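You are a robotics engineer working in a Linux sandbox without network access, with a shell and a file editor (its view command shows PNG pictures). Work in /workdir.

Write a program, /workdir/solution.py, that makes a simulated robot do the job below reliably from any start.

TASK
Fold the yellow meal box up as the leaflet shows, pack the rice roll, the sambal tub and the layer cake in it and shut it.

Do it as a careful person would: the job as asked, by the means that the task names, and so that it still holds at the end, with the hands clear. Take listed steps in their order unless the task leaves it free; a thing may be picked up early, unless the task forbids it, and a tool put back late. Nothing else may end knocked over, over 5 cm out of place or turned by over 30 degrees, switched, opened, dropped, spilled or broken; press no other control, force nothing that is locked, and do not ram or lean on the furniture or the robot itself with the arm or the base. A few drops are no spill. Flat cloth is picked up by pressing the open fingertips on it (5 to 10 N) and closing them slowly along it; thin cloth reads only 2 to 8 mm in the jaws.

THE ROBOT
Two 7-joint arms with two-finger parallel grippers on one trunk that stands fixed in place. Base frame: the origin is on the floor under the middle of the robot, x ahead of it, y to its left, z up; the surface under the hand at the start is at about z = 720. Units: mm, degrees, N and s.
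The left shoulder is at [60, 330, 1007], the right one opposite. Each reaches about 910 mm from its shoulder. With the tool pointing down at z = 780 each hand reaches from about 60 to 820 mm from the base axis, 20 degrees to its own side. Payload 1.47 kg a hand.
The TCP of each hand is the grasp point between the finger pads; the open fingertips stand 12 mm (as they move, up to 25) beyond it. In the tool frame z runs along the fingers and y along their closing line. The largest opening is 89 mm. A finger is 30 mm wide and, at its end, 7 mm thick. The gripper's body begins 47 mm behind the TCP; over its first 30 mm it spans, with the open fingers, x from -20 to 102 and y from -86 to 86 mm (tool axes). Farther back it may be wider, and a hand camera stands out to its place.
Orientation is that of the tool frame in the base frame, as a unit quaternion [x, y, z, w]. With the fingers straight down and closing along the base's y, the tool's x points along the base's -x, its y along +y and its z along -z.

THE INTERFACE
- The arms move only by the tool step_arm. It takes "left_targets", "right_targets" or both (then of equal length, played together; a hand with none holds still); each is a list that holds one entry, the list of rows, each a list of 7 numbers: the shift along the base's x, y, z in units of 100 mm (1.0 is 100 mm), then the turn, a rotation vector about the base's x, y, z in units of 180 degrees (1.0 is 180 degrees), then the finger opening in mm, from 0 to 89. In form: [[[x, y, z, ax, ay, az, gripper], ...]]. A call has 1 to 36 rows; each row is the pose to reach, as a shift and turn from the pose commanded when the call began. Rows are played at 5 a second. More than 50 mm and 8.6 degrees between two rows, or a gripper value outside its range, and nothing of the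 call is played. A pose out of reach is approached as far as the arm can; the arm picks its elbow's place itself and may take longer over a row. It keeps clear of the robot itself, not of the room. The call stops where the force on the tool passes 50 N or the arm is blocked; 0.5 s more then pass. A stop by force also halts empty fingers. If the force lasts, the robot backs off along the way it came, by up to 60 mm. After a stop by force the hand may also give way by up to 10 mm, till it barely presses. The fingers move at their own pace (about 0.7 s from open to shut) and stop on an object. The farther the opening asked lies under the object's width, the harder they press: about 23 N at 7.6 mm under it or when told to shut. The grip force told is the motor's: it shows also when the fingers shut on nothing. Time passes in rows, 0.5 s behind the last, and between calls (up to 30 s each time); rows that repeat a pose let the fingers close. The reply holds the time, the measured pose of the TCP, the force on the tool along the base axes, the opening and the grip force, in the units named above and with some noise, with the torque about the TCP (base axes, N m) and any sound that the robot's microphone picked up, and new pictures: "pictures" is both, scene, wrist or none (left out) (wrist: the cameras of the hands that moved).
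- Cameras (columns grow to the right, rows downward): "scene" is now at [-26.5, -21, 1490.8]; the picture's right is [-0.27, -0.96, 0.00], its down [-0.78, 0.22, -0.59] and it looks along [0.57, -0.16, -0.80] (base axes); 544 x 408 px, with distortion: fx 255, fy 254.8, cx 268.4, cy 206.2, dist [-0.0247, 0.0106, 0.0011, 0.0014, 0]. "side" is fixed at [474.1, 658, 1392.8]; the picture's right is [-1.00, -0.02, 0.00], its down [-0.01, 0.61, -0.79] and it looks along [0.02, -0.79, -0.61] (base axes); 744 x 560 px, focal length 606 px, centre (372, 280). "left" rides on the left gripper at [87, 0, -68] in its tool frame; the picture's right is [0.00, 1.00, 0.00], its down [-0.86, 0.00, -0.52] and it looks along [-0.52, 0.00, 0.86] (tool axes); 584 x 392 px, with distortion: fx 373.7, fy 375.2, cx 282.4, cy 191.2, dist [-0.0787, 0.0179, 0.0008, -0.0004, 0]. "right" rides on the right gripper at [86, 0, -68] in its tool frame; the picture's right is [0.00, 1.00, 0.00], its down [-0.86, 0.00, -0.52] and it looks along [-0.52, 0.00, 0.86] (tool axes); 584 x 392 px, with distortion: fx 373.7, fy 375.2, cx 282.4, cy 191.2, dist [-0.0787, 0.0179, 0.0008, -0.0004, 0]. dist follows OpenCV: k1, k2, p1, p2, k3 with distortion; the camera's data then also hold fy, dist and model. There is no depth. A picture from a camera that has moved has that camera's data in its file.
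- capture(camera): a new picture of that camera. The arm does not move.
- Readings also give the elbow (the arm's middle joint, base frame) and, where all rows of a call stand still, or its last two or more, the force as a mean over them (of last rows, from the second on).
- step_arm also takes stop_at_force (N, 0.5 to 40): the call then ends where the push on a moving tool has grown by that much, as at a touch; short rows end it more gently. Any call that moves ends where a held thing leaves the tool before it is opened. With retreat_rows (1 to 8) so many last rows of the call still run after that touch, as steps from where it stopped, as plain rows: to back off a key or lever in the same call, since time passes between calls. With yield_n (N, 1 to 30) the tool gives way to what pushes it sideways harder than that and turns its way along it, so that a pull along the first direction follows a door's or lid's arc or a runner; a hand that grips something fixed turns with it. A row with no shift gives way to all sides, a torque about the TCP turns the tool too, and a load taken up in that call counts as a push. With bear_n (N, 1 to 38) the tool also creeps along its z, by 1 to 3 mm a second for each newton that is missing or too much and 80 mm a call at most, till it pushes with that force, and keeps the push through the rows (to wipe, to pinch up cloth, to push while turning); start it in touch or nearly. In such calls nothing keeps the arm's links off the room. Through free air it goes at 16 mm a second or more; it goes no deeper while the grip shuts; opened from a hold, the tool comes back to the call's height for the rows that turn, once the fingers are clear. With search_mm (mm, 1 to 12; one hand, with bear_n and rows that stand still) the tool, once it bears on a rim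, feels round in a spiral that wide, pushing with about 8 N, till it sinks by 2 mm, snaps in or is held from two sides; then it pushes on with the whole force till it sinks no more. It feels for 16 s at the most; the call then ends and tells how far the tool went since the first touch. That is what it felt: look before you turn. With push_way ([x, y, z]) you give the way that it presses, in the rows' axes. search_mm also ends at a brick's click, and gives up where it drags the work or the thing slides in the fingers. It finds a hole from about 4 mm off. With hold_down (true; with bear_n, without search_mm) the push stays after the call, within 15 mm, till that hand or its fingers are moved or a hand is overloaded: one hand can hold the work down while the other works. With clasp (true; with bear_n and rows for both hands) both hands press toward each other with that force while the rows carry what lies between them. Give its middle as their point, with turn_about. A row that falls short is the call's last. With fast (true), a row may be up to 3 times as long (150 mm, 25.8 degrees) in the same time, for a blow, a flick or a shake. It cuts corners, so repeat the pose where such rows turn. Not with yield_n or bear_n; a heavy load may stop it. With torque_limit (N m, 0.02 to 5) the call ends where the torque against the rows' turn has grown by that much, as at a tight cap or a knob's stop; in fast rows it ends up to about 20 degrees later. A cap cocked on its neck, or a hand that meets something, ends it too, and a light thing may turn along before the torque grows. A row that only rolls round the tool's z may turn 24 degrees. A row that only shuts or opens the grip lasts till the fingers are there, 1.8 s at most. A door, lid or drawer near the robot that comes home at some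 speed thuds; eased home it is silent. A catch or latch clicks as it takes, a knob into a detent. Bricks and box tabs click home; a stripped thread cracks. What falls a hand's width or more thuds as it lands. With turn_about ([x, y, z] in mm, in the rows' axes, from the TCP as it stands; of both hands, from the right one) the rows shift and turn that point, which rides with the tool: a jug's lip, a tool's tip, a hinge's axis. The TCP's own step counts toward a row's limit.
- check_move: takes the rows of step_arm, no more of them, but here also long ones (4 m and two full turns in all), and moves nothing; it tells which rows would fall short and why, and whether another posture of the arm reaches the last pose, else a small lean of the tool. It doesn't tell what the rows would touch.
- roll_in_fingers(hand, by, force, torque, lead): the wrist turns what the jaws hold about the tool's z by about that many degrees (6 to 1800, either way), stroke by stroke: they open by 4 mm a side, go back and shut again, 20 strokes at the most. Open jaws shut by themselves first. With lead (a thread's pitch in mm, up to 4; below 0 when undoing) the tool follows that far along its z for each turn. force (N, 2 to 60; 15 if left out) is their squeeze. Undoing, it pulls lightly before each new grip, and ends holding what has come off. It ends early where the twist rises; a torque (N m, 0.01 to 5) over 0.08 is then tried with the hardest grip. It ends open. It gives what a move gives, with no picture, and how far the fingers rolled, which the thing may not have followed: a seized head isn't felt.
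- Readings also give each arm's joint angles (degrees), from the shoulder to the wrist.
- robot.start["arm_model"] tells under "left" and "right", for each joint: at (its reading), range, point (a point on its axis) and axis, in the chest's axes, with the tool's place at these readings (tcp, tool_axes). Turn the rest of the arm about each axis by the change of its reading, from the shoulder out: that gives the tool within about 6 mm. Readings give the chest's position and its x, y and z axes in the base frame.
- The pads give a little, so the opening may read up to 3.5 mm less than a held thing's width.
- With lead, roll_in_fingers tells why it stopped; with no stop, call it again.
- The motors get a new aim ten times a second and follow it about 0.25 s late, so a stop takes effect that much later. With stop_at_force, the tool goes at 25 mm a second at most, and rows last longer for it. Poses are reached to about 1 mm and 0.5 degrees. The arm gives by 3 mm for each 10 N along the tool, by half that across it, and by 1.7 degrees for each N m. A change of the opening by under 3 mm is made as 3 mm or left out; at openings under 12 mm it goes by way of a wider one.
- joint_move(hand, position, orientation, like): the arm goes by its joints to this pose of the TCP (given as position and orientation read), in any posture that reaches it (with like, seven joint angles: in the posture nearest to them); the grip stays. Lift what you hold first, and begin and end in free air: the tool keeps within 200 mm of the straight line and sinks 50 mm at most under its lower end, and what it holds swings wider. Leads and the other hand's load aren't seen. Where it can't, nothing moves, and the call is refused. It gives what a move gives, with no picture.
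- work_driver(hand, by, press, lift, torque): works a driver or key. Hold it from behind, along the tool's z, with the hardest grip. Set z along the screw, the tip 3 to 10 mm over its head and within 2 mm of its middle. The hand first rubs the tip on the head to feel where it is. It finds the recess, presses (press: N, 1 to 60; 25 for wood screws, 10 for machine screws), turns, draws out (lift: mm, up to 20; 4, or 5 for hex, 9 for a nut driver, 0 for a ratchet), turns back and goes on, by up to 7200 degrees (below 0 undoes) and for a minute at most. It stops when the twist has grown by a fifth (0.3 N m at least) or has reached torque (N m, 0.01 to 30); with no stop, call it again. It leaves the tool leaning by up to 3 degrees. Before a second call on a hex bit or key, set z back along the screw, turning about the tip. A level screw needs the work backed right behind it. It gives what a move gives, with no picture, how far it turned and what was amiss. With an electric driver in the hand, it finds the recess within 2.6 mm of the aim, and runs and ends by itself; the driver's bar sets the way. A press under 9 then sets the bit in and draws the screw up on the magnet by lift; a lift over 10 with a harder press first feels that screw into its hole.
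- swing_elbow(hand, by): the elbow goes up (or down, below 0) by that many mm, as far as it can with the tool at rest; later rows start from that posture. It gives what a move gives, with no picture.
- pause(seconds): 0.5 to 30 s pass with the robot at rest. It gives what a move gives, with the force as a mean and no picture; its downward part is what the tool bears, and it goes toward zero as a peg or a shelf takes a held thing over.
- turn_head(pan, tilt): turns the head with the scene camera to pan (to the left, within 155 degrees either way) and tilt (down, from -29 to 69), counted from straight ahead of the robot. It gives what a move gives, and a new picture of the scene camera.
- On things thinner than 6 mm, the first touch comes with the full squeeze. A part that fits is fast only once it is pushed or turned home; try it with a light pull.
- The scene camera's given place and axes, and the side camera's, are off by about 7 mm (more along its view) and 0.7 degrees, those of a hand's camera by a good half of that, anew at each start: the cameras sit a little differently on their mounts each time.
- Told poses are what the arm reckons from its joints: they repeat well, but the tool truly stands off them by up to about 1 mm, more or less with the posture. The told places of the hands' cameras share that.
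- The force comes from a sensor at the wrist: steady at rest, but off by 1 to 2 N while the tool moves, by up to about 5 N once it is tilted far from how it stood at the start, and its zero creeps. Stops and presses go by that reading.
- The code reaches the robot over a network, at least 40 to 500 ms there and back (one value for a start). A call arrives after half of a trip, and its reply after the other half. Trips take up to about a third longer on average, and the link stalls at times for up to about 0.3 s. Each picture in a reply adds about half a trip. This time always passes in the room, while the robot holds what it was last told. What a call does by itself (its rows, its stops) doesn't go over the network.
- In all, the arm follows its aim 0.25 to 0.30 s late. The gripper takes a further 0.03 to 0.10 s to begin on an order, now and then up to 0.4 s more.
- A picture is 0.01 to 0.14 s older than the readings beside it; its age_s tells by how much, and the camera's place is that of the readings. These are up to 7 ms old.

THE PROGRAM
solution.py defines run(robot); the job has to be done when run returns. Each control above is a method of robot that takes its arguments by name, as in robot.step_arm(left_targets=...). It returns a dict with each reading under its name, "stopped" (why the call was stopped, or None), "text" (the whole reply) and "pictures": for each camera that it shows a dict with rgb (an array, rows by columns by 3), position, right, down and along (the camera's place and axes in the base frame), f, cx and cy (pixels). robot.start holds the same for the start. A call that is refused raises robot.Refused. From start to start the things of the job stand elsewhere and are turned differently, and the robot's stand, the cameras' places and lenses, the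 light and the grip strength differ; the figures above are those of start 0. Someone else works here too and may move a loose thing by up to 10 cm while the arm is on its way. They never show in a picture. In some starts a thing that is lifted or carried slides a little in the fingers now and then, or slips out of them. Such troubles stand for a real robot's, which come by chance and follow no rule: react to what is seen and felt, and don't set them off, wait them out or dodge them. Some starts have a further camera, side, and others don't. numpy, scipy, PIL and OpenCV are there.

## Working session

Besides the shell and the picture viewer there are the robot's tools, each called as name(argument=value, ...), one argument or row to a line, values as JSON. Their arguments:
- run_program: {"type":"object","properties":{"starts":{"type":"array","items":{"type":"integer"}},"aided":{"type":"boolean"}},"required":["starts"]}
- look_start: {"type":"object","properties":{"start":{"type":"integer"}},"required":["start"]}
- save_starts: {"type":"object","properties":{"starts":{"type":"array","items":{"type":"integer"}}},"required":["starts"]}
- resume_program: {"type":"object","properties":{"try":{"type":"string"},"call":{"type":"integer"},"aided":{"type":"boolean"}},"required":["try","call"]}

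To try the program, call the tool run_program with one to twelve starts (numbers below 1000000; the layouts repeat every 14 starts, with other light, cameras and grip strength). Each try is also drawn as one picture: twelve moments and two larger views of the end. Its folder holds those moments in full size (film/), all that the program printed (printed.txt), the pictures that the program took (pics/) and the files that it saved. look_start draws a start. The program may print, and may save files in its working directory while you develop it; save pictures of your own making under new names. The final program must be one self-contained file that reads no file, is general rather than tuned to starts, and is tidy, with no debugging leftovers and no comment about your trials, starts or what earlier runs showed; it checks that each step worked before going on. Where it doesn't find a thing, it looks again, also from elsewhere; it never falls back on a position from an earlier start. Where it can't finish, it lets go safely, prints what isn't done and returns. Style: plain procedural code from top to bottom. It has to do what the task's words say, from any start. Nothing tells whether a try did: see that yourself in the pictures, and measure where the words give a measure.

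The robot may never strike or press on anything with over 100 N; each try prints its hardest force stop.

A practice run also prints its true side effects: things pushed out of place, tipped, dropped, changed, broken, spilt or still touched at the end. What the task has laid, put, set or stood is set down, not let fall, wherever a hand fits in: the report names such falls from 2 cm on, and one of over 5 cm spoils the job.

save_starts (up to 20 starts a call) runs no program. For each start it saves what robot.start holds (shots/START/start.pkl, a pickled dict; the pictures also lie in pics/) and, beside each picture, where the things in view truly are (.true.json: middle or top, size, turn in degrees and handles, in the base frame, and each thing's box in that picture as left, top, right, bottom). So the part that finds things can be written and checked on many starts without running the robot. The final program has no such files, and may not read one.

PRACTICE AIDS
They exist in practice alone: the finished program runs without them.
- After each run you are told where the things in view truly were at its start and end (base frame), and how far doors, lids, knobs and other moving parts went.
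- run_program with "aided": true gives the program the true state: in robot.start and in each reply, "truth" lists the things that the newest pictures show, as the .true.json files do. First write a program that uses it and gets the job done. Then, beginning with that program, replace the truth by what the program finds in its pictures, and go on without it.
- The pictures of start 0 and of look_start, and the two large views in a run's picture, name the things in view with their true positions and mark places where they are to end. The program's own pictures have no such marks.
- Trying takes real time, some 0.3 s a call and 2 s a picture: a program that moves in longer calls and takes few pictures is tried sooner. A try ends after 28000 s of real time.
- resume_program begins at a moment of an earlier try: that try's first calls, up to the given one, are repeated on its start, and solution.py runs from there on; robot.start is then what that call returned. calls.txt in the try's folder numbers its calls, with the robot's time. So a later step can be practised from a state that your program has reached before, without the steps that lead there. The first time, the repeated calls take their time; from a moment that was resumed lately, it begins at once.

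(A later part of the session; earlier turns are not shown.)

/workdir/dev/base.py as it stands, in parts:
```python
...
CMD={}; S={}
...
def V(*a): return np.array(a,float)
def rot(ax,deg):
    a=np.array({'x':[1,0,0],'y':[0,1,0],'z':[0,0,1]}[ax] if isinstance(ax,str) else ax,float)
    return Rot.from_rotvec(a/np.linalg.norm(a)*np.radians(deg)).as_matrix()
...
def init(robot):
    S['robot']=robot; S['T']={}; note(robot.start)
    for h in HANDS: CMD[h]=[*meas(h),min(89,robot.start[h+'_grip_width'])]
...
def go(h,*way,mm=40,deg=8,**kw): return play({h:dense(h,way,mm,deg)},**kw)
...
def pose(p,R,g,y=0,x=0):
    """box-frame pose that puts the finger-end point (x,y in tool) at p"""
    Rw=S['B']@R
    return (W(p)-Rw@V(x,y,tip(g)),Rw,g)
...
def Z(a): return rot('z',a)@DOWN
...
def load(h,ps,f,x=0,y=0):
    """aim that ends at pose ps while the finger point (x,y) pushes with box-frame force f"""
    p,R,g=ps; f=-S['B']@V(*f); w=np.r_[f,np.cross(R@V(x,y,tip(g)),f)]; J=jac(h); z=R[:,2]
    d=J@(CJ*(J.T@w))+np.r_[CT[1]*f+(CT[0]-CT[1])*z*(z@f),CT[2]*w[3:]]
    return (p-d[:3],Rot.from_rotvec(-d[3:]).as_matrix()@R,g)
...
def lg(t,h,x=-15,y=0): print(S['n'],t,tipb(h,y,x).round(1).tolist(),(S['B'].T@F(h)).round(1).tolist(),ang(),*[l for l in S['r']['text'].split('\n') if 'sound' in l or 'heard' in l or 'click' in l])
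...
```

```bash
cd /workdir; ls; cat dev/base.py
```

```text
dev
pics
runs
shots
solution.py
start0
import numpy as np, cv2, json
from scipy.spatial.transform import Rotation as Rot
DOWN=np.array([[-1.,0,0],[0,1,0],[0,0,-1]])
CMD={}; S={}
HANDS=('left','right')
def V(*a): return np.array(a,float)
def rot(ax,deg):
    a=np.array({'x':[1,0,0],'y':[0,1,0],'z':[0,0,1]}[ax] if isinstance(ax,str) else ax,float)
    return Rot.from_rotvec(a/np.linalg.norm(a)*np.radians(deg)).as_matrix()
def tip(g): return 12+np.sqrt(55**2-(35.465-(88.9-g)/2)**2)-42.04
def meas(h,r=None):
    r=r or S['r']
    return np.array(r[h+'_position'],float),Rot.from_quat(r[h+'_orientation']).as_matrix()
def note(r):
    S['r']=r; S['n']=S.get('n',-1)+1
    if 'right_elbow' in r: open('q.txt','a').write(json.dumps([r['time_s']]+[r[h+k] for h in HANDS for k in ('_position','_orientation','_joint angles','_elbow')])+'\n')
    for t in (r.get('truth') or []) if not isinstance(r.get('truth'),dict) else r['truth'].get('things',[]):
        S['T'][t['name'].replace('yellow meal box','').strip() or 'box']=t
    return r
def init(robot):
    S['robot']=robot; S['T']={}; note(robot.start)
    for h in HANDS: CMD[h]=[*meas(h),min(89,robot.start[h+'_grip_width'])]
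def sync(h): CMD[h][:2]=meas(h)
def line(a,b,mm=40,deg=8,n=1):
    rv=Rot.from_matrix(b[1]@a[1].T).as_rotvec()
    n=int(max(n,np.ceil(np.linalg.norm(b[0]-a[0])/mm),np.ceil(np.degrees(np.linalg.norm(rv))/deg)))
    return [(a[0]+(b[0]-a[0])*t,Rot.from_rotvec(rv*t).as_matrix()@a[1],b[2]) for t in np.arange(1,n+1)/n]
def dense(h,way,mm=40,deg=8):
    out=[];a=CMD[h]
    for b in way: out+=line(a,b,mm,deg);a=b
    return out
def play(paths,**kw):
    import re
    n=max(len(p) for p in paths.values())
    paths={h:list(p)+[p[-1]]*(n-len(p)) for h,p in paths.items()}
    i=0; redo=False
    while i<n:
        a={}; part={h:P[i:i+36] for h,P in paths.items()}
        if redo: part={h:line(CMD[h],P[i],n=4)+P[i+1:i+24] for h,P in paths.items()}; m=min(n,i+24)-i; m0=len(next(iter(part.values())))-m
        else: m=min(n,i+36)-i; m0=0
        for h,P in part.items():
            p0,R0,_=CMD[h]
            a[h+'_targets']=[[[float(x) for x in (*(p-p0)/100,*Rot.from_matrix(R@R0.T).as_rotvec()/np.pi,g)] for p,R,g in P]]
        r=note(S['robot'].step_arm(**a,**kw))
        for h,P in part.items(): CMD[h]=list(P[-1])
        short='out of reach' in r['text']
        if r['stopped'] and 'held thing left' in r['stopped']:
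            print('  [',r['stopped'][:60],']')
            for h in paths: sync(h)
            i+=max(0,int(re.search(r'row (\d+)',r['stopped'])[1])-1-m0); redo=True; continue
        redo=False; i+=m
        if r['stopped'] or short or 'bear_n' in kw:
            if short or (r['stopped'] and 'stop_at_force' not in kw): raise RuntimeError(('!!',r['stopped'],[l for l in r['text'].split('\n') if 'reach' in l]))
            for h in paths: sync(h)
            if r['stopped'] or short: break
    return r
def go(h,*way,mm=40,deg=8,**kw): return play({h:dense(h,way,mm,deg)},**kw)
def go2(wl,wr,mm=40,deg=8,**kw): return play({'left':dense('left',wl,mm,deg),'right':dense('right',wr,mm,deg)},**kw)
def rel(h,d,g=None,**kw): return go(h,(CMD[h][0]+V(*d),CMD[h][1],CMD[h][2] if g is None else g),**kw)
def grip(h,g,**kw): return play({h:[(CMD[h][0],CMD[h][1],g)]},**kw)
def cap(c):
    r=S['robot'].capture(camera=c); old=S['r']; note(r); S['r']={**old,**r}; return r['pictures'][c]
def pause(s=.5): return note(S['robot'].pause(seconds=s))
def F(h): return np.array(S['r'][h+'_ft_force'])
def boxframe():
    b=S['T']['box']; S['c']=V(*b['centre'][:2],720); S['B']=rot('z',b['yaw'])
    for n in ('lid','inner wall','back wall'):
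        t=S['T'].get(n)
        if t and abs(t['now'])<1 and abs(S['T'].get('back wall',t)['now'])<1 and n!='inner wall':
            d=V(*t['centre'])-S['c']; S['B']=rot('z',np.degrees(np.arctan2(-d[0],d[1]))); break
def W(p): return S['c']+S['B']@V(*p)
def Bx(p): return S['B'].T@(V(*p)-S['c'])
def pose(p,R,g,y=0,x=0):
    """box-frame pose that puts the finger-end point (x,y in tool) at p"""
    Rw=S['B']@R
    return (W(p)-Rw@V(x,y,tip(g)),Rw,g)
def tipb(h,y=0,x=0):
    p,R=meas(h); return Bx(p+R@V(x,y,tip(S['r'][h+'_grip_width'])))
def ang():
    ab={'left side':'Ls','right side':'Rs','left front ear':'Lfe','right front ear':'Rfe','left back ear':'Lbe','right back ear':'Rbe','front wall':'F','wall top':'T','inner wall':'I','back wall':'B','lid':'Lid','left lid wing':'Lw','right lid wing':'Rw','lid flap':'Fl'}
    b=S['T']['box']
    return ' '.join(f"{v}={S['T'][k]['now']:.0f}" for k,v in ab.items() if k in S['T'] and abs(S['T'][k]['now'])>.5)+f" box={np.round(Bx(b['centre'])).astype(int).tolist()},{b['yaw']:.0f},{b['tilt']}"
def log(tag,*hs):
    s=tag
    for h in hs: s+=f" {h[0]}:{np.round(tipb(h),1).tolist()} F{np.round(S['B'].T@F(h),1).tolist()} g{S['r'][h+'_grip_width']}"
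    snd=[l for l in S['r']['text'].split('\n') if 'sound' in l or 'heard' in l]
    print(s,ang(),*snd)
def yawto(h,p,a0,a1,g,z=None):
    """go to world p turning the vertical tool from world yaw a0 to a1"""
    n=int(max(1,np.ceil(abs(a1-a0)/20),np.ceil(np.linalg.norm(p-CMD[h][0])/45)))
    p0=CMD[h][0]
    return [(p0+(p-p0)*t,rot('z',a0+(a1-a0)*t)@DOWN,g) for t in np.arange(1,n+1)/n]
def Z(a): return rot('z',a)@DOWN
CJ=np.array([.37,1.05,2.1,.8,.5,4.,28.])*1e-6; CT=(.27,.137,18e-6)
def jac(h):
    M=S['robot'].start['arm_model'][h]; R=np.eye(3);t=np.zeros(3);pts=[];ax=[]
    for a0,p,a,qi in zip(M['at'],M['point'],M['axis'],S['r'][h+'_joint angles']):
        p=R@V(*p)+t;a=R@V(*a);pts.append(p);ax.append(a)
        Q=rot(a,qi-a0);R=Q@R;t=Q@(t-p)+p
    tcp=R@V(*M['tcp'])+t
    return np.array([np.r_[np.cross(a,tcp-p),a] for p,a in zip(pts,ax)]).T
def load(h,ps,f,x=0,y=0):
    """aim that ends at pose ps while the finger point (x,y) pushes with box-frame force f"""
    p,R,g=ps; f=-S['B']@V(*f); w=np.r_[f,np.cross(R@V(x,y,tip(g)),f)]; J=jac(h); z=R[:,2]
    d=J@(CJ*(J.T@w))+np.r_[CT[1]*f+(CT[0]-CT[1])*z*(z@f),CT[2]*w[3:]]
    return (p-d[:3],Rot.from_rotvec(-d[3:]).as_matrix()@R,g)
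def rec():
    for h in HANDS:
        r=S['r']; p,R=meas(h)
        if np.linalg.norm(F(h))>4: S.setdefault('D',[]).append(dict(h=h,q=r[h+'_joint angles'],cmd=CMD[h][0].tolist(),Rc=CMD[h][1].tolist(),p=p.tolist(),R=R.tolist(),f=r[h+'_ft_force'],t=r[h+'_torque']))
    json.dump(S.get('D',[]),open('comp.json','w'))

def split(h,R):
    ax=np.cross([0,0,-1],R[:,2]); n=np.linalg.norm(ax); t=ax/max(n,1e-9)*np.arctan2(n,-R[2,2])
    Q=Rot.from_rotvec(-t).as_matrix()@R; a=np.degrees(np.arctan2(-Q[1,0],-Q[0,0])); lo=-45 if h=='left' else -5
    return t,(a-lo)%360+lo
def swing(h,a,b):
    (t0,a0),(t1,a1)=split(h,a[1]),split(h,b[1])
    tilted=np.linalg.norm(t0)+np.linalg.norm(t1)>.02
    n=int(max(1,np.ceil(np.linalg.norm(b[0]-a[0])/45),np.ceil((abs(a1-a0)+np.degrees(np.linalg.norm(t1-t0)))/(8 if tilted else 8))))
    return [(a[0]+(b[0]-a[0])*t,Rot.from_rotvec(t0+(t1-t0)*t).as_matrix()@Z(a0+(a1-a0)*t),b[2]) for t in np.arange(1,n+1)/n]
def route(h,b,z=115):
    a=CMD[h]; z=720+z
    up=(V(*a[0][:2],max(a[0][2],z)),a[1],a[2]); over=(V(*b[0][:2],max(b[0][2],z)),b[1],b[2])
    return line(a,up)+swing(h,up,over)+line(over,b)
def upright(h):
    q=S['r'][h+'_joint angles']
    if abs(q[2])>15 and abs(q[1])>15:
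        note(S['robot'].swing_elbow(hand=h,by=150))
def travel(z=115,**t):
    play({h:route(h,b,z) for h,b in t.items()})
    for h in t: upright(h)
def byaw(): return np.degrees(np.arctan2(S['B'][1,0],S['B'][0,0]))
def look():
    cap('scene'); boxframe()
def drag(c1,a1):
    for it in range(4):
        boxframe(); c0=S['c'].copy(); a0=byaw(); d=V(*c1,720)-c0
        print('box',c0.round(),round(a0,1))
        if np.linalg.norm(d)<15 and abs(a1-a0)<3: return
        pts={'left':(0,240),'right':(0,-165)}
        def at(z): return {h:pose((*pts[h],z),Z(90),0) for h in HANDS}
        def pr(): return {h:load(h,p,(0,0,-10)) for h,p in at(3).items()}
        travel(z=60 if it else 200,**at(12))
        a=pr(); go2([a['left']]*2,[a['right']]*2,mm=5)
        P={h:[] for h in HANDS}; n=int(max(np.linalg.norm(d)/20,abs(a1-a0)/5))+2
        for t in np.linspace(0,1.15,n):
            S['c']=c0+d*t; S['B']=rot('z',a0+(a1-a0)*t)
            for h,p in pr().items(): P[h].append(p)
        for h,p in at(40).items(): P[h]+=[P[h][-1],p]
        play(P,pictures='scene')
def hold(h,p,yaw,N=25,z=115):
    travel(z=z,**{h:pose((*p,10),Z(yaw),0)}); S['hold']=(h,p,yaw,N)
    go(h,*[load(h,pose((*p,3),Z(yaw),0),(0,0,-N))]*2,mm=5)
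def frame(H,u):
    """returns P(s,z,tilt,g): narrow side of the fingers facing a panel hinged at H that lies along u"""
    u=V(*u,0); k=np.cross([0,0,1],u); a=np.degrees(np.arctan2(-u[1],-u[0]))
    return lambda s,z,t=0,g=0: pose(V(*H,z)+u*s,rot(k,t)@Z(a),g,x=-15)
def lg(t,h,x=-15,y=0): print(S['n'],t,tipb(h,y,x).round(1).tolist(),(S['B'].T@F(h)).round(1).tolist(),ang(),*[l for l in S['r']['text'].split('\n') if 'sound' in l or 'heard' in l or 'click' in l])
def crack(h,H,u,L,N=16,A=30,M=4,T=0):
    P=frame(H,u); u=V(*u,0); hh,hp,hy,hN=S['hold']
    travel(**{h:P(L+8,8)})
    go(h,*[load(h,P(L+6,0),(0,0,-3),-15)]*2,load(h,P(L+1,0),(0,0,-3),-15),mm=4); z0=tipb(h,0,-15)[2]
    HP=lambda n: load(hh,pose((*hp,3),Z(hy),0),u*n*.45-V(0,0,hN))
    play({h:[load(h,P(L,z0),-u*n-V(0,0,2),-15) for n in (2,N/2,N,N)],hh:[HP(n) for n in (2,N/2,N,N)]})
    def at(a):
        c,s=np.cos(np.radians(a)),np.sin(np.radians(a)); e=u*c+V(0,0,s); n=V(0,0,c)-u*s
        return load(h,P(L*c+1.5*s,z0+L*s+1.5*(1-c)),-e*N+n*M*min(1,a/12),-15)
    play({h:[at(a) for a in np.linspace(A/5,A,5)]+[at(A)]*int(T*5)}); lg('up',h); rec()
    c,s=np.cos(np.radians(A)),np.sin(np.radians(A))
    play({h:[at(A*.7),P(L-3,L*s*.4),P(L+6,L*s*.3),P(L+8,2)],hh:[HP(n) for n in (N,N/2,0,0)]}); lg('rest',h)
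def over(h,H,u,L,A=153,r=46,T=8):
    P=frame(H,u); U=V(*u,0); path=[P(L+8,2),P(L+1,2)]
    for a,n,drop in ((10,4,10),(16,7,11),(23,8,11),(30,8,11),(40,7,12),(50,5,15),(62,4,19),(75,4,21)):
        c,s=np.cos(np.radians(a)),np.sin(np.radians(a))
        path.append(load(h,P(L*c+1.5*s,max(2,1.5+L*s-drop)),-U*n+V(0,0,1),-15))
    go(h,*path,mm=6)
    def arc(a):
        t=max(0,min(15,(a-90)*.5)); c,s=np.cos(np.radians(a)),np.sin(np.radians(a))
        return load(h,P(r*c+1.5*s,1.5+r*s-1.5*c,t),(-U*s+V(0,0,c))*np.interp(a,[135,150],[4,9]),-15)
    go(h,*[arc(a) for a in np.linspace(90,A,9)],mm=8); pause(T); lg('over',h)
    go(h,*[arc(a) for a in np.arange(A,89,-15)],P(15,r),P(25,r+30),mm=15); lg('free',h)
def ear(h,sx,sy,yaw,gend=21):
    """finger A (inner one) pushes the ear round, then the jaws close over ear and side"""
    R=Z(yaw); yA=-sx*np.sign(R[0,1])
    def P(i,o,g,z=22): return pose((sx*(91.5-i),sy*(73.3+o),z),R,g,y=yA*g/2)
    g=50
    travel(**{h:P(-44,52,g)})
    go(h,P(-5,50,g),P(20,44,g),P(36,30,g),P(42,15,g),mm=8)
    go(h,P(42,0,g),P(36,-14,g),P(30,-20,g),mm=8)
    for g,o in ((33,-20),(gend,-25)):
        go(h,*[P(g-3,o,g)]*2)
    pause(5)
    g=50
    go(h,P(30,-20,g),P(36,-14,g),P(42,0,g),P(42,22,g),P(42,22,g,95),mm=12)

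def front(h):
    def P(Y,z,t,g,back=0): return pose((0,Y,z),rot('x',t)@Z(180),g,y=-g/2-back)
    def a1(a,r=103):
        a=np.radians(a); return P(-76.5-r*np.cos(a)-1.5*np.sin(a),1.5+r*np.sin(a),30,0,6.5)
    travel(**{h:P(-225,12,30,0,6.5)})
    go(h,P(-195,10,30,0,6.5),*[a1(a) for a in (8,15,22,30,40,50,60,70,80)],mm=12); lg('80',h,0,-6.5)
    g=54
    go(h,P(-92,104,25,g,6.5),P(-92,104,25,g,6.5),P(-78,106,25,g,6.5),mm=12); lg('90',h,0,-g/2-6.5)
    for a in (15,30,45,60,75,90):
        s,c=np.sin(np.radians(a)),np.cos(np.radians(a))
        go(h,P(-74+46*s,63+44*c,25-a/9,g,6.5),mm=8); lg(a,h,0,-g/2-6.5)
    pause(4); lg('set',h,0,-g/2-6.5); cap('side')
    for a,g,z,t in ((105,51,51,10),(120,47,40,5),(140,39,29,0),(160,26,21,0),(172,16,18,0),(180,12,16,0)):
        go(h,*[P(-79+g if g>12 else -73+g/2,z,t,g)]*3,mm=6); lg((a,S['r'][h+'_grip_width'],S['r'][h+'_grip_force']),h,0,-g/2)
    pause(3); lg('held',h,0,-6)
    go(h,*[P(-53,20,0,40)]*3,P(-53,100,0,40),mm=20); lg('free',h,0,-20); cap('side')
```

```bash
cd /workdir; cat dev/e8.py; echo ------; cat dev/e9.py; echo -----; cat dev/m.py; ls runs | tail -5; ls runs/033_start3
```

```text
def run(robot):
    init(robot); upright('left'); upright('right'); drag((520,30),-15)
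    hold('right',(55,0),180,28)
    crack('left',(-91.5,0),(-1,0),58.5); over('left',(-91.5,0),(-1,0),58.5)
    travel(right=pose((170,0,100),Z(180),0)); boxframe()
    hold('left',(-50,0),0,28)
    crack('right',(91.5,0),(1,0),58.5); over('right',(91.5,0),(1,0),58.5)
    travel(right=pose((120,-130,100),Z(90),0),left=pose((0,100,100),Z(270),0)); boxframe()
    hold('left',(0,100),270,15)
    ear('right',1,-1,90)
    ear('right',-1,-1,90)
    travel(right=pose((0,-105,100),Z(90),0),left=pose((0,130,100),Z(270),0)); boxframe()
    hold('right',(0,-105),90,15)
    ear('left',1,1,270); ear('left',-1,1,270)
    travel(right=pose((0,-130,100),Z(90),0),left=pose((-100,130,100),Z(270),0))
    look()
    hold('left',(0,55),270,22)
    crack('right',(0,-76.5),(0,-1),120,N=8,A=35,M=2.3,T=2)
    front('right')
------
def run(robot):
    init(robot); h='right'; S['c']=V(522,22,720); S['B']=rot('z',-13.7); CMD['right'][2]=4
    p=meas(h)[0]
    for dz in (2,4,6,8,10,13):
        go(h,*[(p-V(0,0,dz+3),CMD[h][1],4)]*3); lg(dz,h,0,0)
    print(S['r']['text'])
    rel(h,(0,0,8),40);rel(h,(0,0,0),40);rel(h,(0,0,80),40); lg('free',h,0,0)
-----
#!/usr/bin/env python3
"""m.py run [cols] [scale] [filter] : montage of a run's pictures -> pics/m.png"""
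import sys,glob,cv2,numpy as np,os
run=sys.argv[1]
d=sorted(glob.glob('runs/*'))[-1] if run=='last' else glob.glob(f'runs/{int(run):03d}_*')[0]
cols=int(sys.argv[2]) if len(sys.argv)>2 else 3
sc=float(sys.argv[3]) if len(sys.argv)>3 else 1
flt=sys.argv[4] if len(sys.argv)>4 else ''
fs=[f for f in sorted(glob.glob(d+'/pics/*.png')) if not os.path.basename(f).startswith('000')]
if ':' in flt: a,b=flt.split(':'); fs=fs[int(a) if a else None:int(b) if b else None]
elif ',' in flt: fs=[fs[int(i)] for i in flt.split(',') if i]
else: fs=[f for f in fs if flt in os.path.basename(f)]
ims=[]
for f in fs:
    im=cv2.imread(f)
    if 'side' in f:
        sys.path.insert(0,'dev'); from cam import load,proj
        p=load(f); c=[float(x) for x in os.environ.get('C','520,0,760').split(',')]
        u,v=proj(p,c)[0]; w=int(os.environ.get('W',360)); h=int(w*392/584)
        im=cv2.getRectSubPix(im,(w,h),(float(u),float(v)))
    im=cv2.resize(im,(int(584*sc),int(392*sc)),interpolation=cv2.INTER_CUBIC if sc>=1 or 'side' in f else cv2.INTER_AREA)
    cv2.putText(im,os.path.basename(f)[:-4],(3,14),0,.5,(0,0,255),1); ims.append(im)
while len(ims)%cols: ims.append(ims[0]*0)
cv2.imwrite('pics/m.png',np.vstack([np.hstack(ims[i:i+cols]) for i in range(0,len(ims),cols)]))
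print(d,len(fs))
029_start3
030_start13
031_start3
032_start3
033_start3
calls.txt
comp.json
film
film.png
pics
printed.txt
q.txt
solution.py
```

View /workdir/pics/leaf2.png

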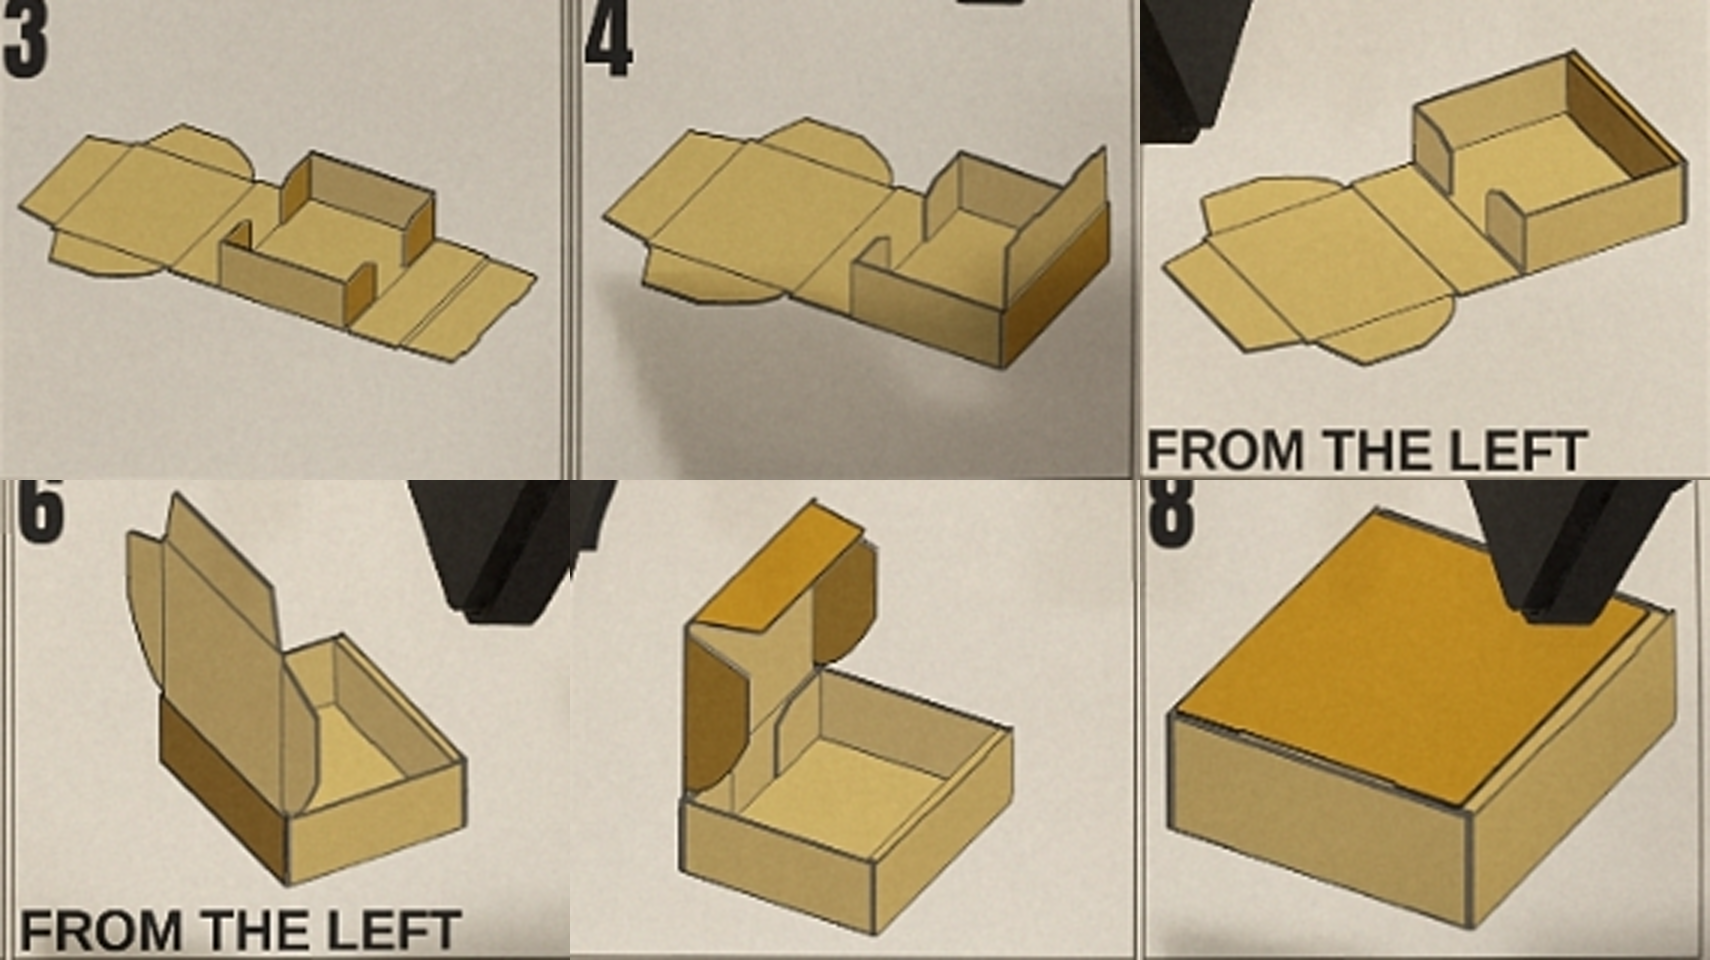

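```bash
cd /workdir; cat runs/033_start3/printed.txt; tail -40 runs/033_start3/calls.txt | cut -c1-200; ls runs/033_start3/pics; cat shots/3/pics/*scene.true.json | python3 -m json.tool | head -150
```

```text
box [544. -16. 720.] 4.7
box [529.  26. 720.] -11.4
box [524.  29. 720.] -13.8
17 up [-141.8, 0.2, 28.5] [-12.4, 0.7, 2.8] Ls=30 box=[0, 0, 1],-14,0
18 rest [-158.0, -0.3, 2.4] [0.6, 0.0, 0.3] Ls=11 box=[1, 0, 1],-14,0
21 over [-49.7, 0.1, 25.3] [-2.2, 0.2, 7.8] Ls=151 Lfe=-46 Lbe=-46 box=[1, 0, 1],-14,0
22 free [-116.9, 0.4, 76.3] [0.7, 0.1, 0.3] Ls=90 Lfe=-24 Lbe=-24 box=[1, 0, 1],-14,0
30 up [142.2, -0.3, 30.0] [15.5, 1.7, 4.0] Ls=89 Rs=30 Lfe=-24 Lbe=-24 box=[0, 0, 1],-14,0
31 rest [158.7, 0.2, 2.7] [0.0, -0.1, -0.3] Ls=89 Rs=11 Lfe=-24 Lbe=-24 box=[0, 0, 1],-14,0
34 over [49.7, 1.0, 22.0] [5.8, 1.8, 5.4] Ls=89 Rs=157 Lfe=-24 Rfe=-64 Lbe=-24 Rbe=-64 box=[0, 0, 1],-14,0
35 free [116.6, 0.4, 75.2] [0.0, -0.2, 0.0] Ls=89 Rs=92 Lfe=-24 Rfe=-34 Lbe=-24 Rbe=-34 box=[0, 0, 1],-14,0
80 up [-0.9, -172.3, 69.3] [1.4, -3.9, 0.7] Ls=86 Rs=92 Lfe=93 Rfe=92 Lbe=93 Rbe=1 F=24 T=13 I=12 box=[1, 0, 1],-14,0
81 rest [0.4, -204.7, 2.4] [0.2, -0.3, 0.1] Ls=86 Rs=92 Lfe=93 Rfe=92 Lbe=93 Rbe=1 F=9 T=1 I=1 box=[1, 0, 1],-14,0
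83 80 [0.2, -95.9, 103.2] [0.1, -1.2, -0.1] Ls=86 Rs=92 Lfe=93 Rfe=92 Lbe=93 Rbe=1 F=76 T=7 I=6 box=[1, 0, 1],-14,0
84 90 [0.2, -78.3, 106.1] [0.2, -1.3, -0.5] Ls=86 Rs=92 Lfe=93 Rfe=92 Lbe=93 Rbe=1 F=86 T=6 I=6 box=[1, 0, 1],-14,0
85 15 [0.1, -62.5, 105.5] [-0.1, -2.3, -0.5] Ls=86 Rs=92 Lfe=93 Rfe=92 Lbe=93 Rbe=1 F=90 T=10 I=8 box=[1, 0, 1],-14,0
86 30 [-0.0, -51.3, 103.1] [-0.5, -2.5, 1.8] Ls=86 Rs=92 Lfe=93 Rfe=92 Lbe=93 Rbe=1 F=90 T=16 I=13 box=[1, 0, 1],-14,0
87 45 [0.3, -40.8, 97.6] [0.5, -1.8, 3.8] Ls=86 Rs=92 Lfe=93 Rfe=92 Lbe=93 Rbe=1 F=90 T=26 I=13 box=[1, 0, 1],-14,0
88 60 [0.3, -33.1, 87.9] [0.4, -0.8, 3.9] Ls=86 Rs=92 Lfe=93 Rfe=92 Lbe=93 Rbe=1 F=90 T=42 I=13 box=[1, 0, 1],-14,0
89 75 [0.4, -28.8, 76.8] [0.2, -1.6, 3.1] Ls=86 Rs=92 Lfe=93 Rfe=92 Lbe=93 Rbe=1 F=90 T=59 I=13 box=[1, 0, 1],-14,0
90 90 [0.3, -26.0, 67.5] [-0.5, -0.8, 4.4] Ls=87 Rs=92 Lfe=94 Rfe=92 Lbe=93 Rbe=1 F=90 T=69 I=17 box=[1, 0, 1],-14,0
91 set [0.4, -26.2, 65.9] [0.4, -1.0, 3.4] Ls=87 Rs=92 Lfe=93 Rfe=92 Lbe=93 Rbe=1 F=90 T=72 I=17 box=[1, 0, 1],-14,0
93 (105, 52.4, 1.0) [1.6, -28.7, 57.3] [-2.2, -8.2, 9.6] Ls=87 Rs=92 Lfe=93 Rfe=92 Lbe=93 Rbe=1 F=89 T=75 I=22 box=[1, 0, 1],-14,0
94 (120, 47.2, 0.0) [3.7, -34.6, 48.3] [-1.3, -13.1, 12.1] Ls=90 Rs=91 Lfe=94 Rfe=92 Lbe=93 Rbe=1 F=90 T=91 I=19 box=[1, 0, 1],-14,0
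95 (140, 38.4, 0.0) [4.3, -42.2, 36.7] [-0.4, -11.4, 11.8] Ls=90 Rs=91 Lfe=90 Rfe=91 Lbe=93 Rbe=1 F=88 T=97 I=35 box=[1, 0, 1],-14,0
96 (160, 27.2, 2.5) [1.3, -50.6, 24.8] [1.9, -0.1, 4.3] Ls=90 Rs=91 Lfe=90 Rfe=90 Lbe=93 Rbe=1 F=89 T=97 I=56 box=[1, 0, 1],-14,0
97 (172, 22.0, 11.6) [1.1, -57.9, 23.0] [0.8, 2.2, 5.9] Ls=90 Rs=91 Lfe=90 Rfe=90 Lbe=93 Rbe=1 F=89 T=96 I=64 box=[1, 0, 1],-14,0
98 (180, 22.0, 18.7) [1.2, -60.1, 23.0] [-0.0, 3.4, 8.6] Ls=90 Rs=91 Lfe=90 Rfe=90 Lbe=93 Rbe=1 F=89 T=96 I=65 box=[1, 0, 1],-14,0
99 held [1.2, -60.2, 23.0] [-0.2, 2.9, 8.7] Ls=90 Rs=91 Lfe=90 Rfe=90 Lbe=93 Rbe=1 F=89 T=95 I=66 box=[1, 0, 1],-14,0
100 free [-0.7, -53.1, 100.3] [0.3, -0.2, -0.2] Ls=90 Rs=91 Lfe=89 Rfe=90 Lbe=93 Rbe=1 F=52 T=56 I=37 box=[1, 0, 1],-14,0
62 167.3 s step_arm
63 168.5 s step_arm
64 174.3 s pause
65 177.7 s step_arm
66 180.3 s step_arm
67 184.1 s step_arm
68 186.2 s step_arm
69 187.4 s step_arm
70 188.7 s step_arm
71 194.4 s pause
72 197.9 s step_arm
73 199.7 s step_arm
74 199.9 s capture
75 202.3 s step_arm
76 204.4 s step_arm
77 206.4 s step_arm
78 208.5 s step_arm
79 210.1 s step_arm
80 214.0 s step_arm
81 215.6 s step_arm
82 220.9 s step_arm
83 225.9 s step_arm
84 227.7 s step_arm
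85 229.2 s step_arm
86 230.4 s step_arm
87 231.7 s step_arm
88 233.0 s step_arm
89 234.3 s step_arm
90 235.6 s step_arm
91 240.4 s pause
92 240.6 s capture
93 242.4 s step_arm
94 244.1 s step_arm
95 246.3 s step_arm
96 247.9 s step_arm
97 249.9 s step_arm
98 251.3 s step_arm
99 255.1 s pause
100 257.3 s step_arm
101 257.6 s capture
000_left.json
000_left.png
000_right.json
000_right.png
000_scene.json
000_scene.png
000_side.json
000_side.png
007_scene.json
007_scene.png
011_scene.json
011_scene.png
096_scene.json
096_scene.png
117_side.json
117_side.png
127_side.json
127_side.png
{
    "time_s": 0.0,
    "things": [
        {
            "name": "yellow meal box",
            "centre": [
                544.0,
                -16.0,
                721.0
            ],
            "size": [
                183.0,
                153.0,
                3.0
            ],
            "yaw": 5.0,
            "tilt": 0,
            "foot_top_z": [
                720.0,
                723.0
            ],
            "box": [
                226,
                190,
                268,
                230
            ]
        },
        {
            "name": "rice roll",
            "centre": [
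                539.0,
                -304.0,
                738.0
            ],
            "size": [
                90.0,
                39.0,
                29.0
            ],
            "yaw": 25.0,
            "tilt": 0,
            "foot_top_z": [
                724.0,
                753.0
            ],
            "box": [
                301,
                189,
                320,
                206
            ]
        },
        {
            "name": "yellow meal box inside",
            "top": [
                544.0,
                -14.0,
                723.0
            ],
            "size": [
                156.0,
                116.0
            ],
            "yaw": 5.0
        },
        {
            "name": "sambal tub",
            "centre": [
                571.0,
                -372.0,
                738.0
            ],
            "size": [
                47.0,
                47.0,
                28.0
            ],
            "yaw": 25.0,
            "tilt": 0,
            "foot_top_z": [
                724.0,
                752.0
            ],
            "box": [
                318,
                185,
                328,
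                196
            ]
        },
        {
            "name": "layer cake",
            "centre": [
                603.0,
                -440.0,
                738.0
            ],
            "size": [
                60.0,
                36.0,
                28.0
            ],
            "yaw": 25.0,
            "tilt": 0,
            "foot_top_z": [
                724.0,
                752.0
            ],
            "box": [
                326,
                177,
                342,
                191
            ]
        },
        {
            "name": "yellow meal box left side",
            "centre": [
                424.0,
                -26.0,
                721.0
            ],
            "moves": "turns",
            "axis": [
                -0.09,
                1.0,
                0.0
            ],
            "pivot": [
                453.0,
                -24.0,
                721.0
            ],
            "now": -0.0,
            "shut_open": [
                90.0,
                0.0
            ],
            "box": [
                233,
                222,
                272,
                242
            ]
        },
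        {
            "name": "yellow meal box back wall",
            "centre": [
                535.0,
```

```bash
cd /workdir; python3 - <<'E'
import json,glob,numpy as np
acc={}
for s in range(14):
  for f in glob.glob(f'shots/{s}/pics/*.true.json'):
    T={t['name']:t for t in json.load(open(f))['things']}
    if 'yellow meal box' not in T: continue
    b=T['yellow meal box']; 
    if 'yellow meal box lid' not in T: continue
    d=np.array(T['yellow meal box lid']['centre'])-b['centre']; a=np.arctan2(-d[0],d[1]); R=np.array([[np.cos(a),-np.sin(a),0],[np.sin(a),np.cos(a),0],[0,0,1]])
    for n,t in T.items():
        if 'pivot' in t:
            acc.setdefault(n,[]).append(np.r_[R.T@(np.array(t['pivot'])-b['centre']),R.T@(np.array(t['centre'])-b['centre']),R.T@np.array(t['axis']),t['shut_open']])
for n,v in acc.items(): print(n[16:].ljust(18),np.mean(v,0).round(1).tolist())
E
C=520,-20,760 W=260 python3 dev/m.py 33 2 1.4 side
```

```text
left back ear      [-121.0, 73.0, 0.0, -120.4, 102.4, 0.0, 1.0, 0.0, 0.0, 90.0, 0.0]
left side          [-91.2, -0.3, 0.0, -120.4, -0.3, 0.0, -0.0, 1.0, 0.0, 90.0, 0.0]
back wall          [0.2, 76.7, 0.0, -0.0, 105.8, 0.0, 1.0, 0.0, 0.0, 90.0, 0.0]
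left lid wing      [-87.0, 206.3, 0.0, -109.2, 209.4, 0.0, -0.0, 1.0, 0.0, 90.0, 0.0]
inner wall         [0.7, -141.3, 0.0, 0.6, -170.2, 0.0, -1.0, -0.0, 0.0, 90.0, 0.0]
lid                [-0.0, 134.6, 0.0, -0.0, 206.1, 0.0, 1.0, 0.0, 0.0, 90.0, 0.0]
left front ear     [-120.9, -73.3, 0.0, -120.1, -102.8, 0.0, -1.0, -0.0, 0.0, 90.0, 0.0]
front wall         [0.3, -76.5, 0.0, 0.2, -105.8, 0.0, -1.0, -0.0, 0.0, 90.0, 0.0]
right back ear     [121.2, 73.4, 0.0, 120.5, 102.7, 0.0, 1.0, 0.0, 0.0, 90.0, 0.0]
wall top           [0.7, -134.5, 0.0, 0.2, -138.1, 0.0, -1.0, -0.0, 0.0, 90.0, 0.0]
right side         [91.9, 0.1, 0.0, 120.9, 0.1, 0.0, 0.0, -1.0, 0.0, 90.0, 0.0]
right front ear    [121.4, -73.3, 0.0, 121.0, -102.3, 0.0, -1.0, -0.0, 0.0, 90.0, 0.0]
right lid wing     [87.0, 206.7, 0.0, 108.9, 209.9, 0.0, 0.0, -1.0, 0.0, 90.0, 0.0]
lid flap           [-0.1, 277.5, 0.0, -0.5, 302.2, 0.0, 1.0, 0.0, 0.0, 90.0, 0.0]
runs/033_start3 2
```

View /workdir/pics/m.png

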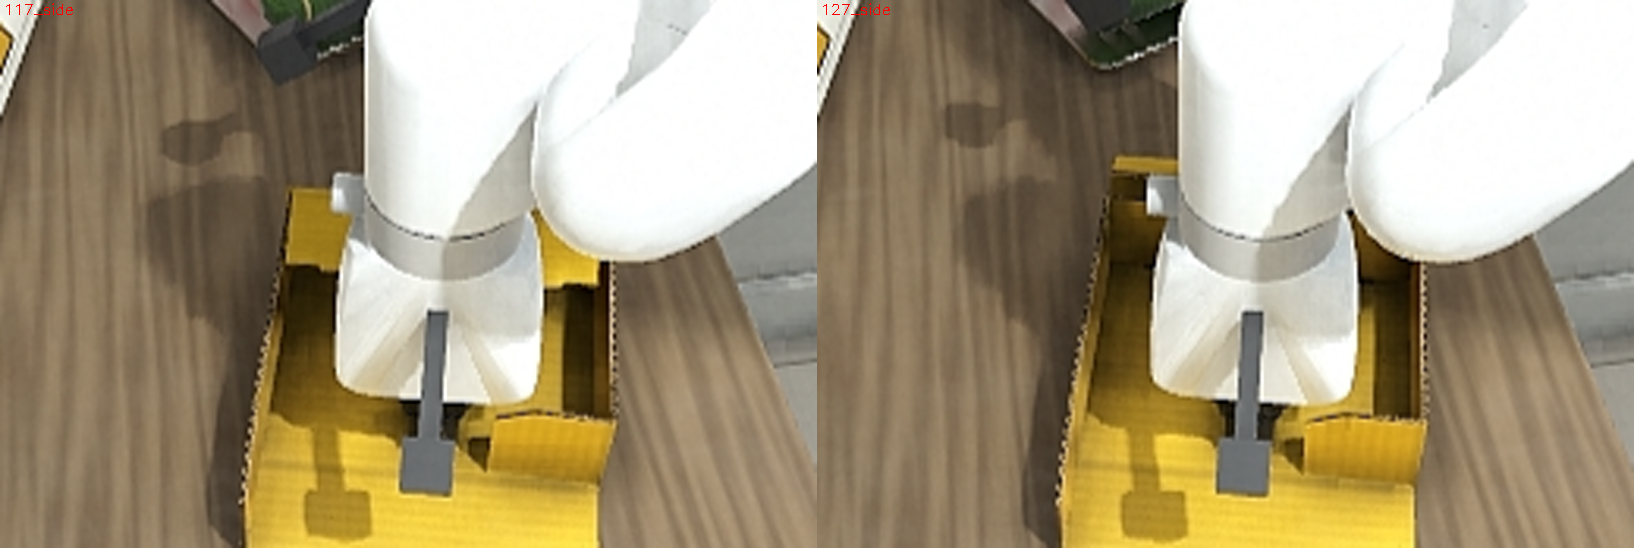

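```bash
cd /workdir; cat > dev/e9.py <<'E'
def run(robot):
    init(robot); h='right'; S['c']=V(524,29,720); S['B']=rot('z',-13.8); CMD['right'][2]=54; CMD['left'][2]=0
    def P(Y,z,t,g,back=0): return pose((0,Y,z),rot('x',t)@Z(180),g,y=-g/2-back)
    def st(a): lg((a,S['r'][h+'_grip_width'],S['r'][h+'_grip_force']),h,0,-S['r'][h+'_grip_width']/2)
    go(h,*[P(-27,62,15,54)]*3); st(90)
    go('left',pose((0,55,100),Z(270),0),pose((0,150,120),Z(270),0)); st(90)
    for a,g,z,t in ((105,51,51,10),(120,47,40,5),(140,39,27,0),(150,32,20,0),(160,26,15,0),(165,22,14,0),(170,18,15,0),(175,15,16,0),(180,12,16,0)):
        go(h,*[P(-78.5+g,z,t,g)]*3,mm=6); st(a)
    for z in (14,12,10,8):
        go(h,*[P(-78.5+g,z,t,g)]*3,mm=6); st(z)
    print(S['r']['text'])
E
cat dev/base.py dev/e9.py > solution.py
```

```text
(no output)
```

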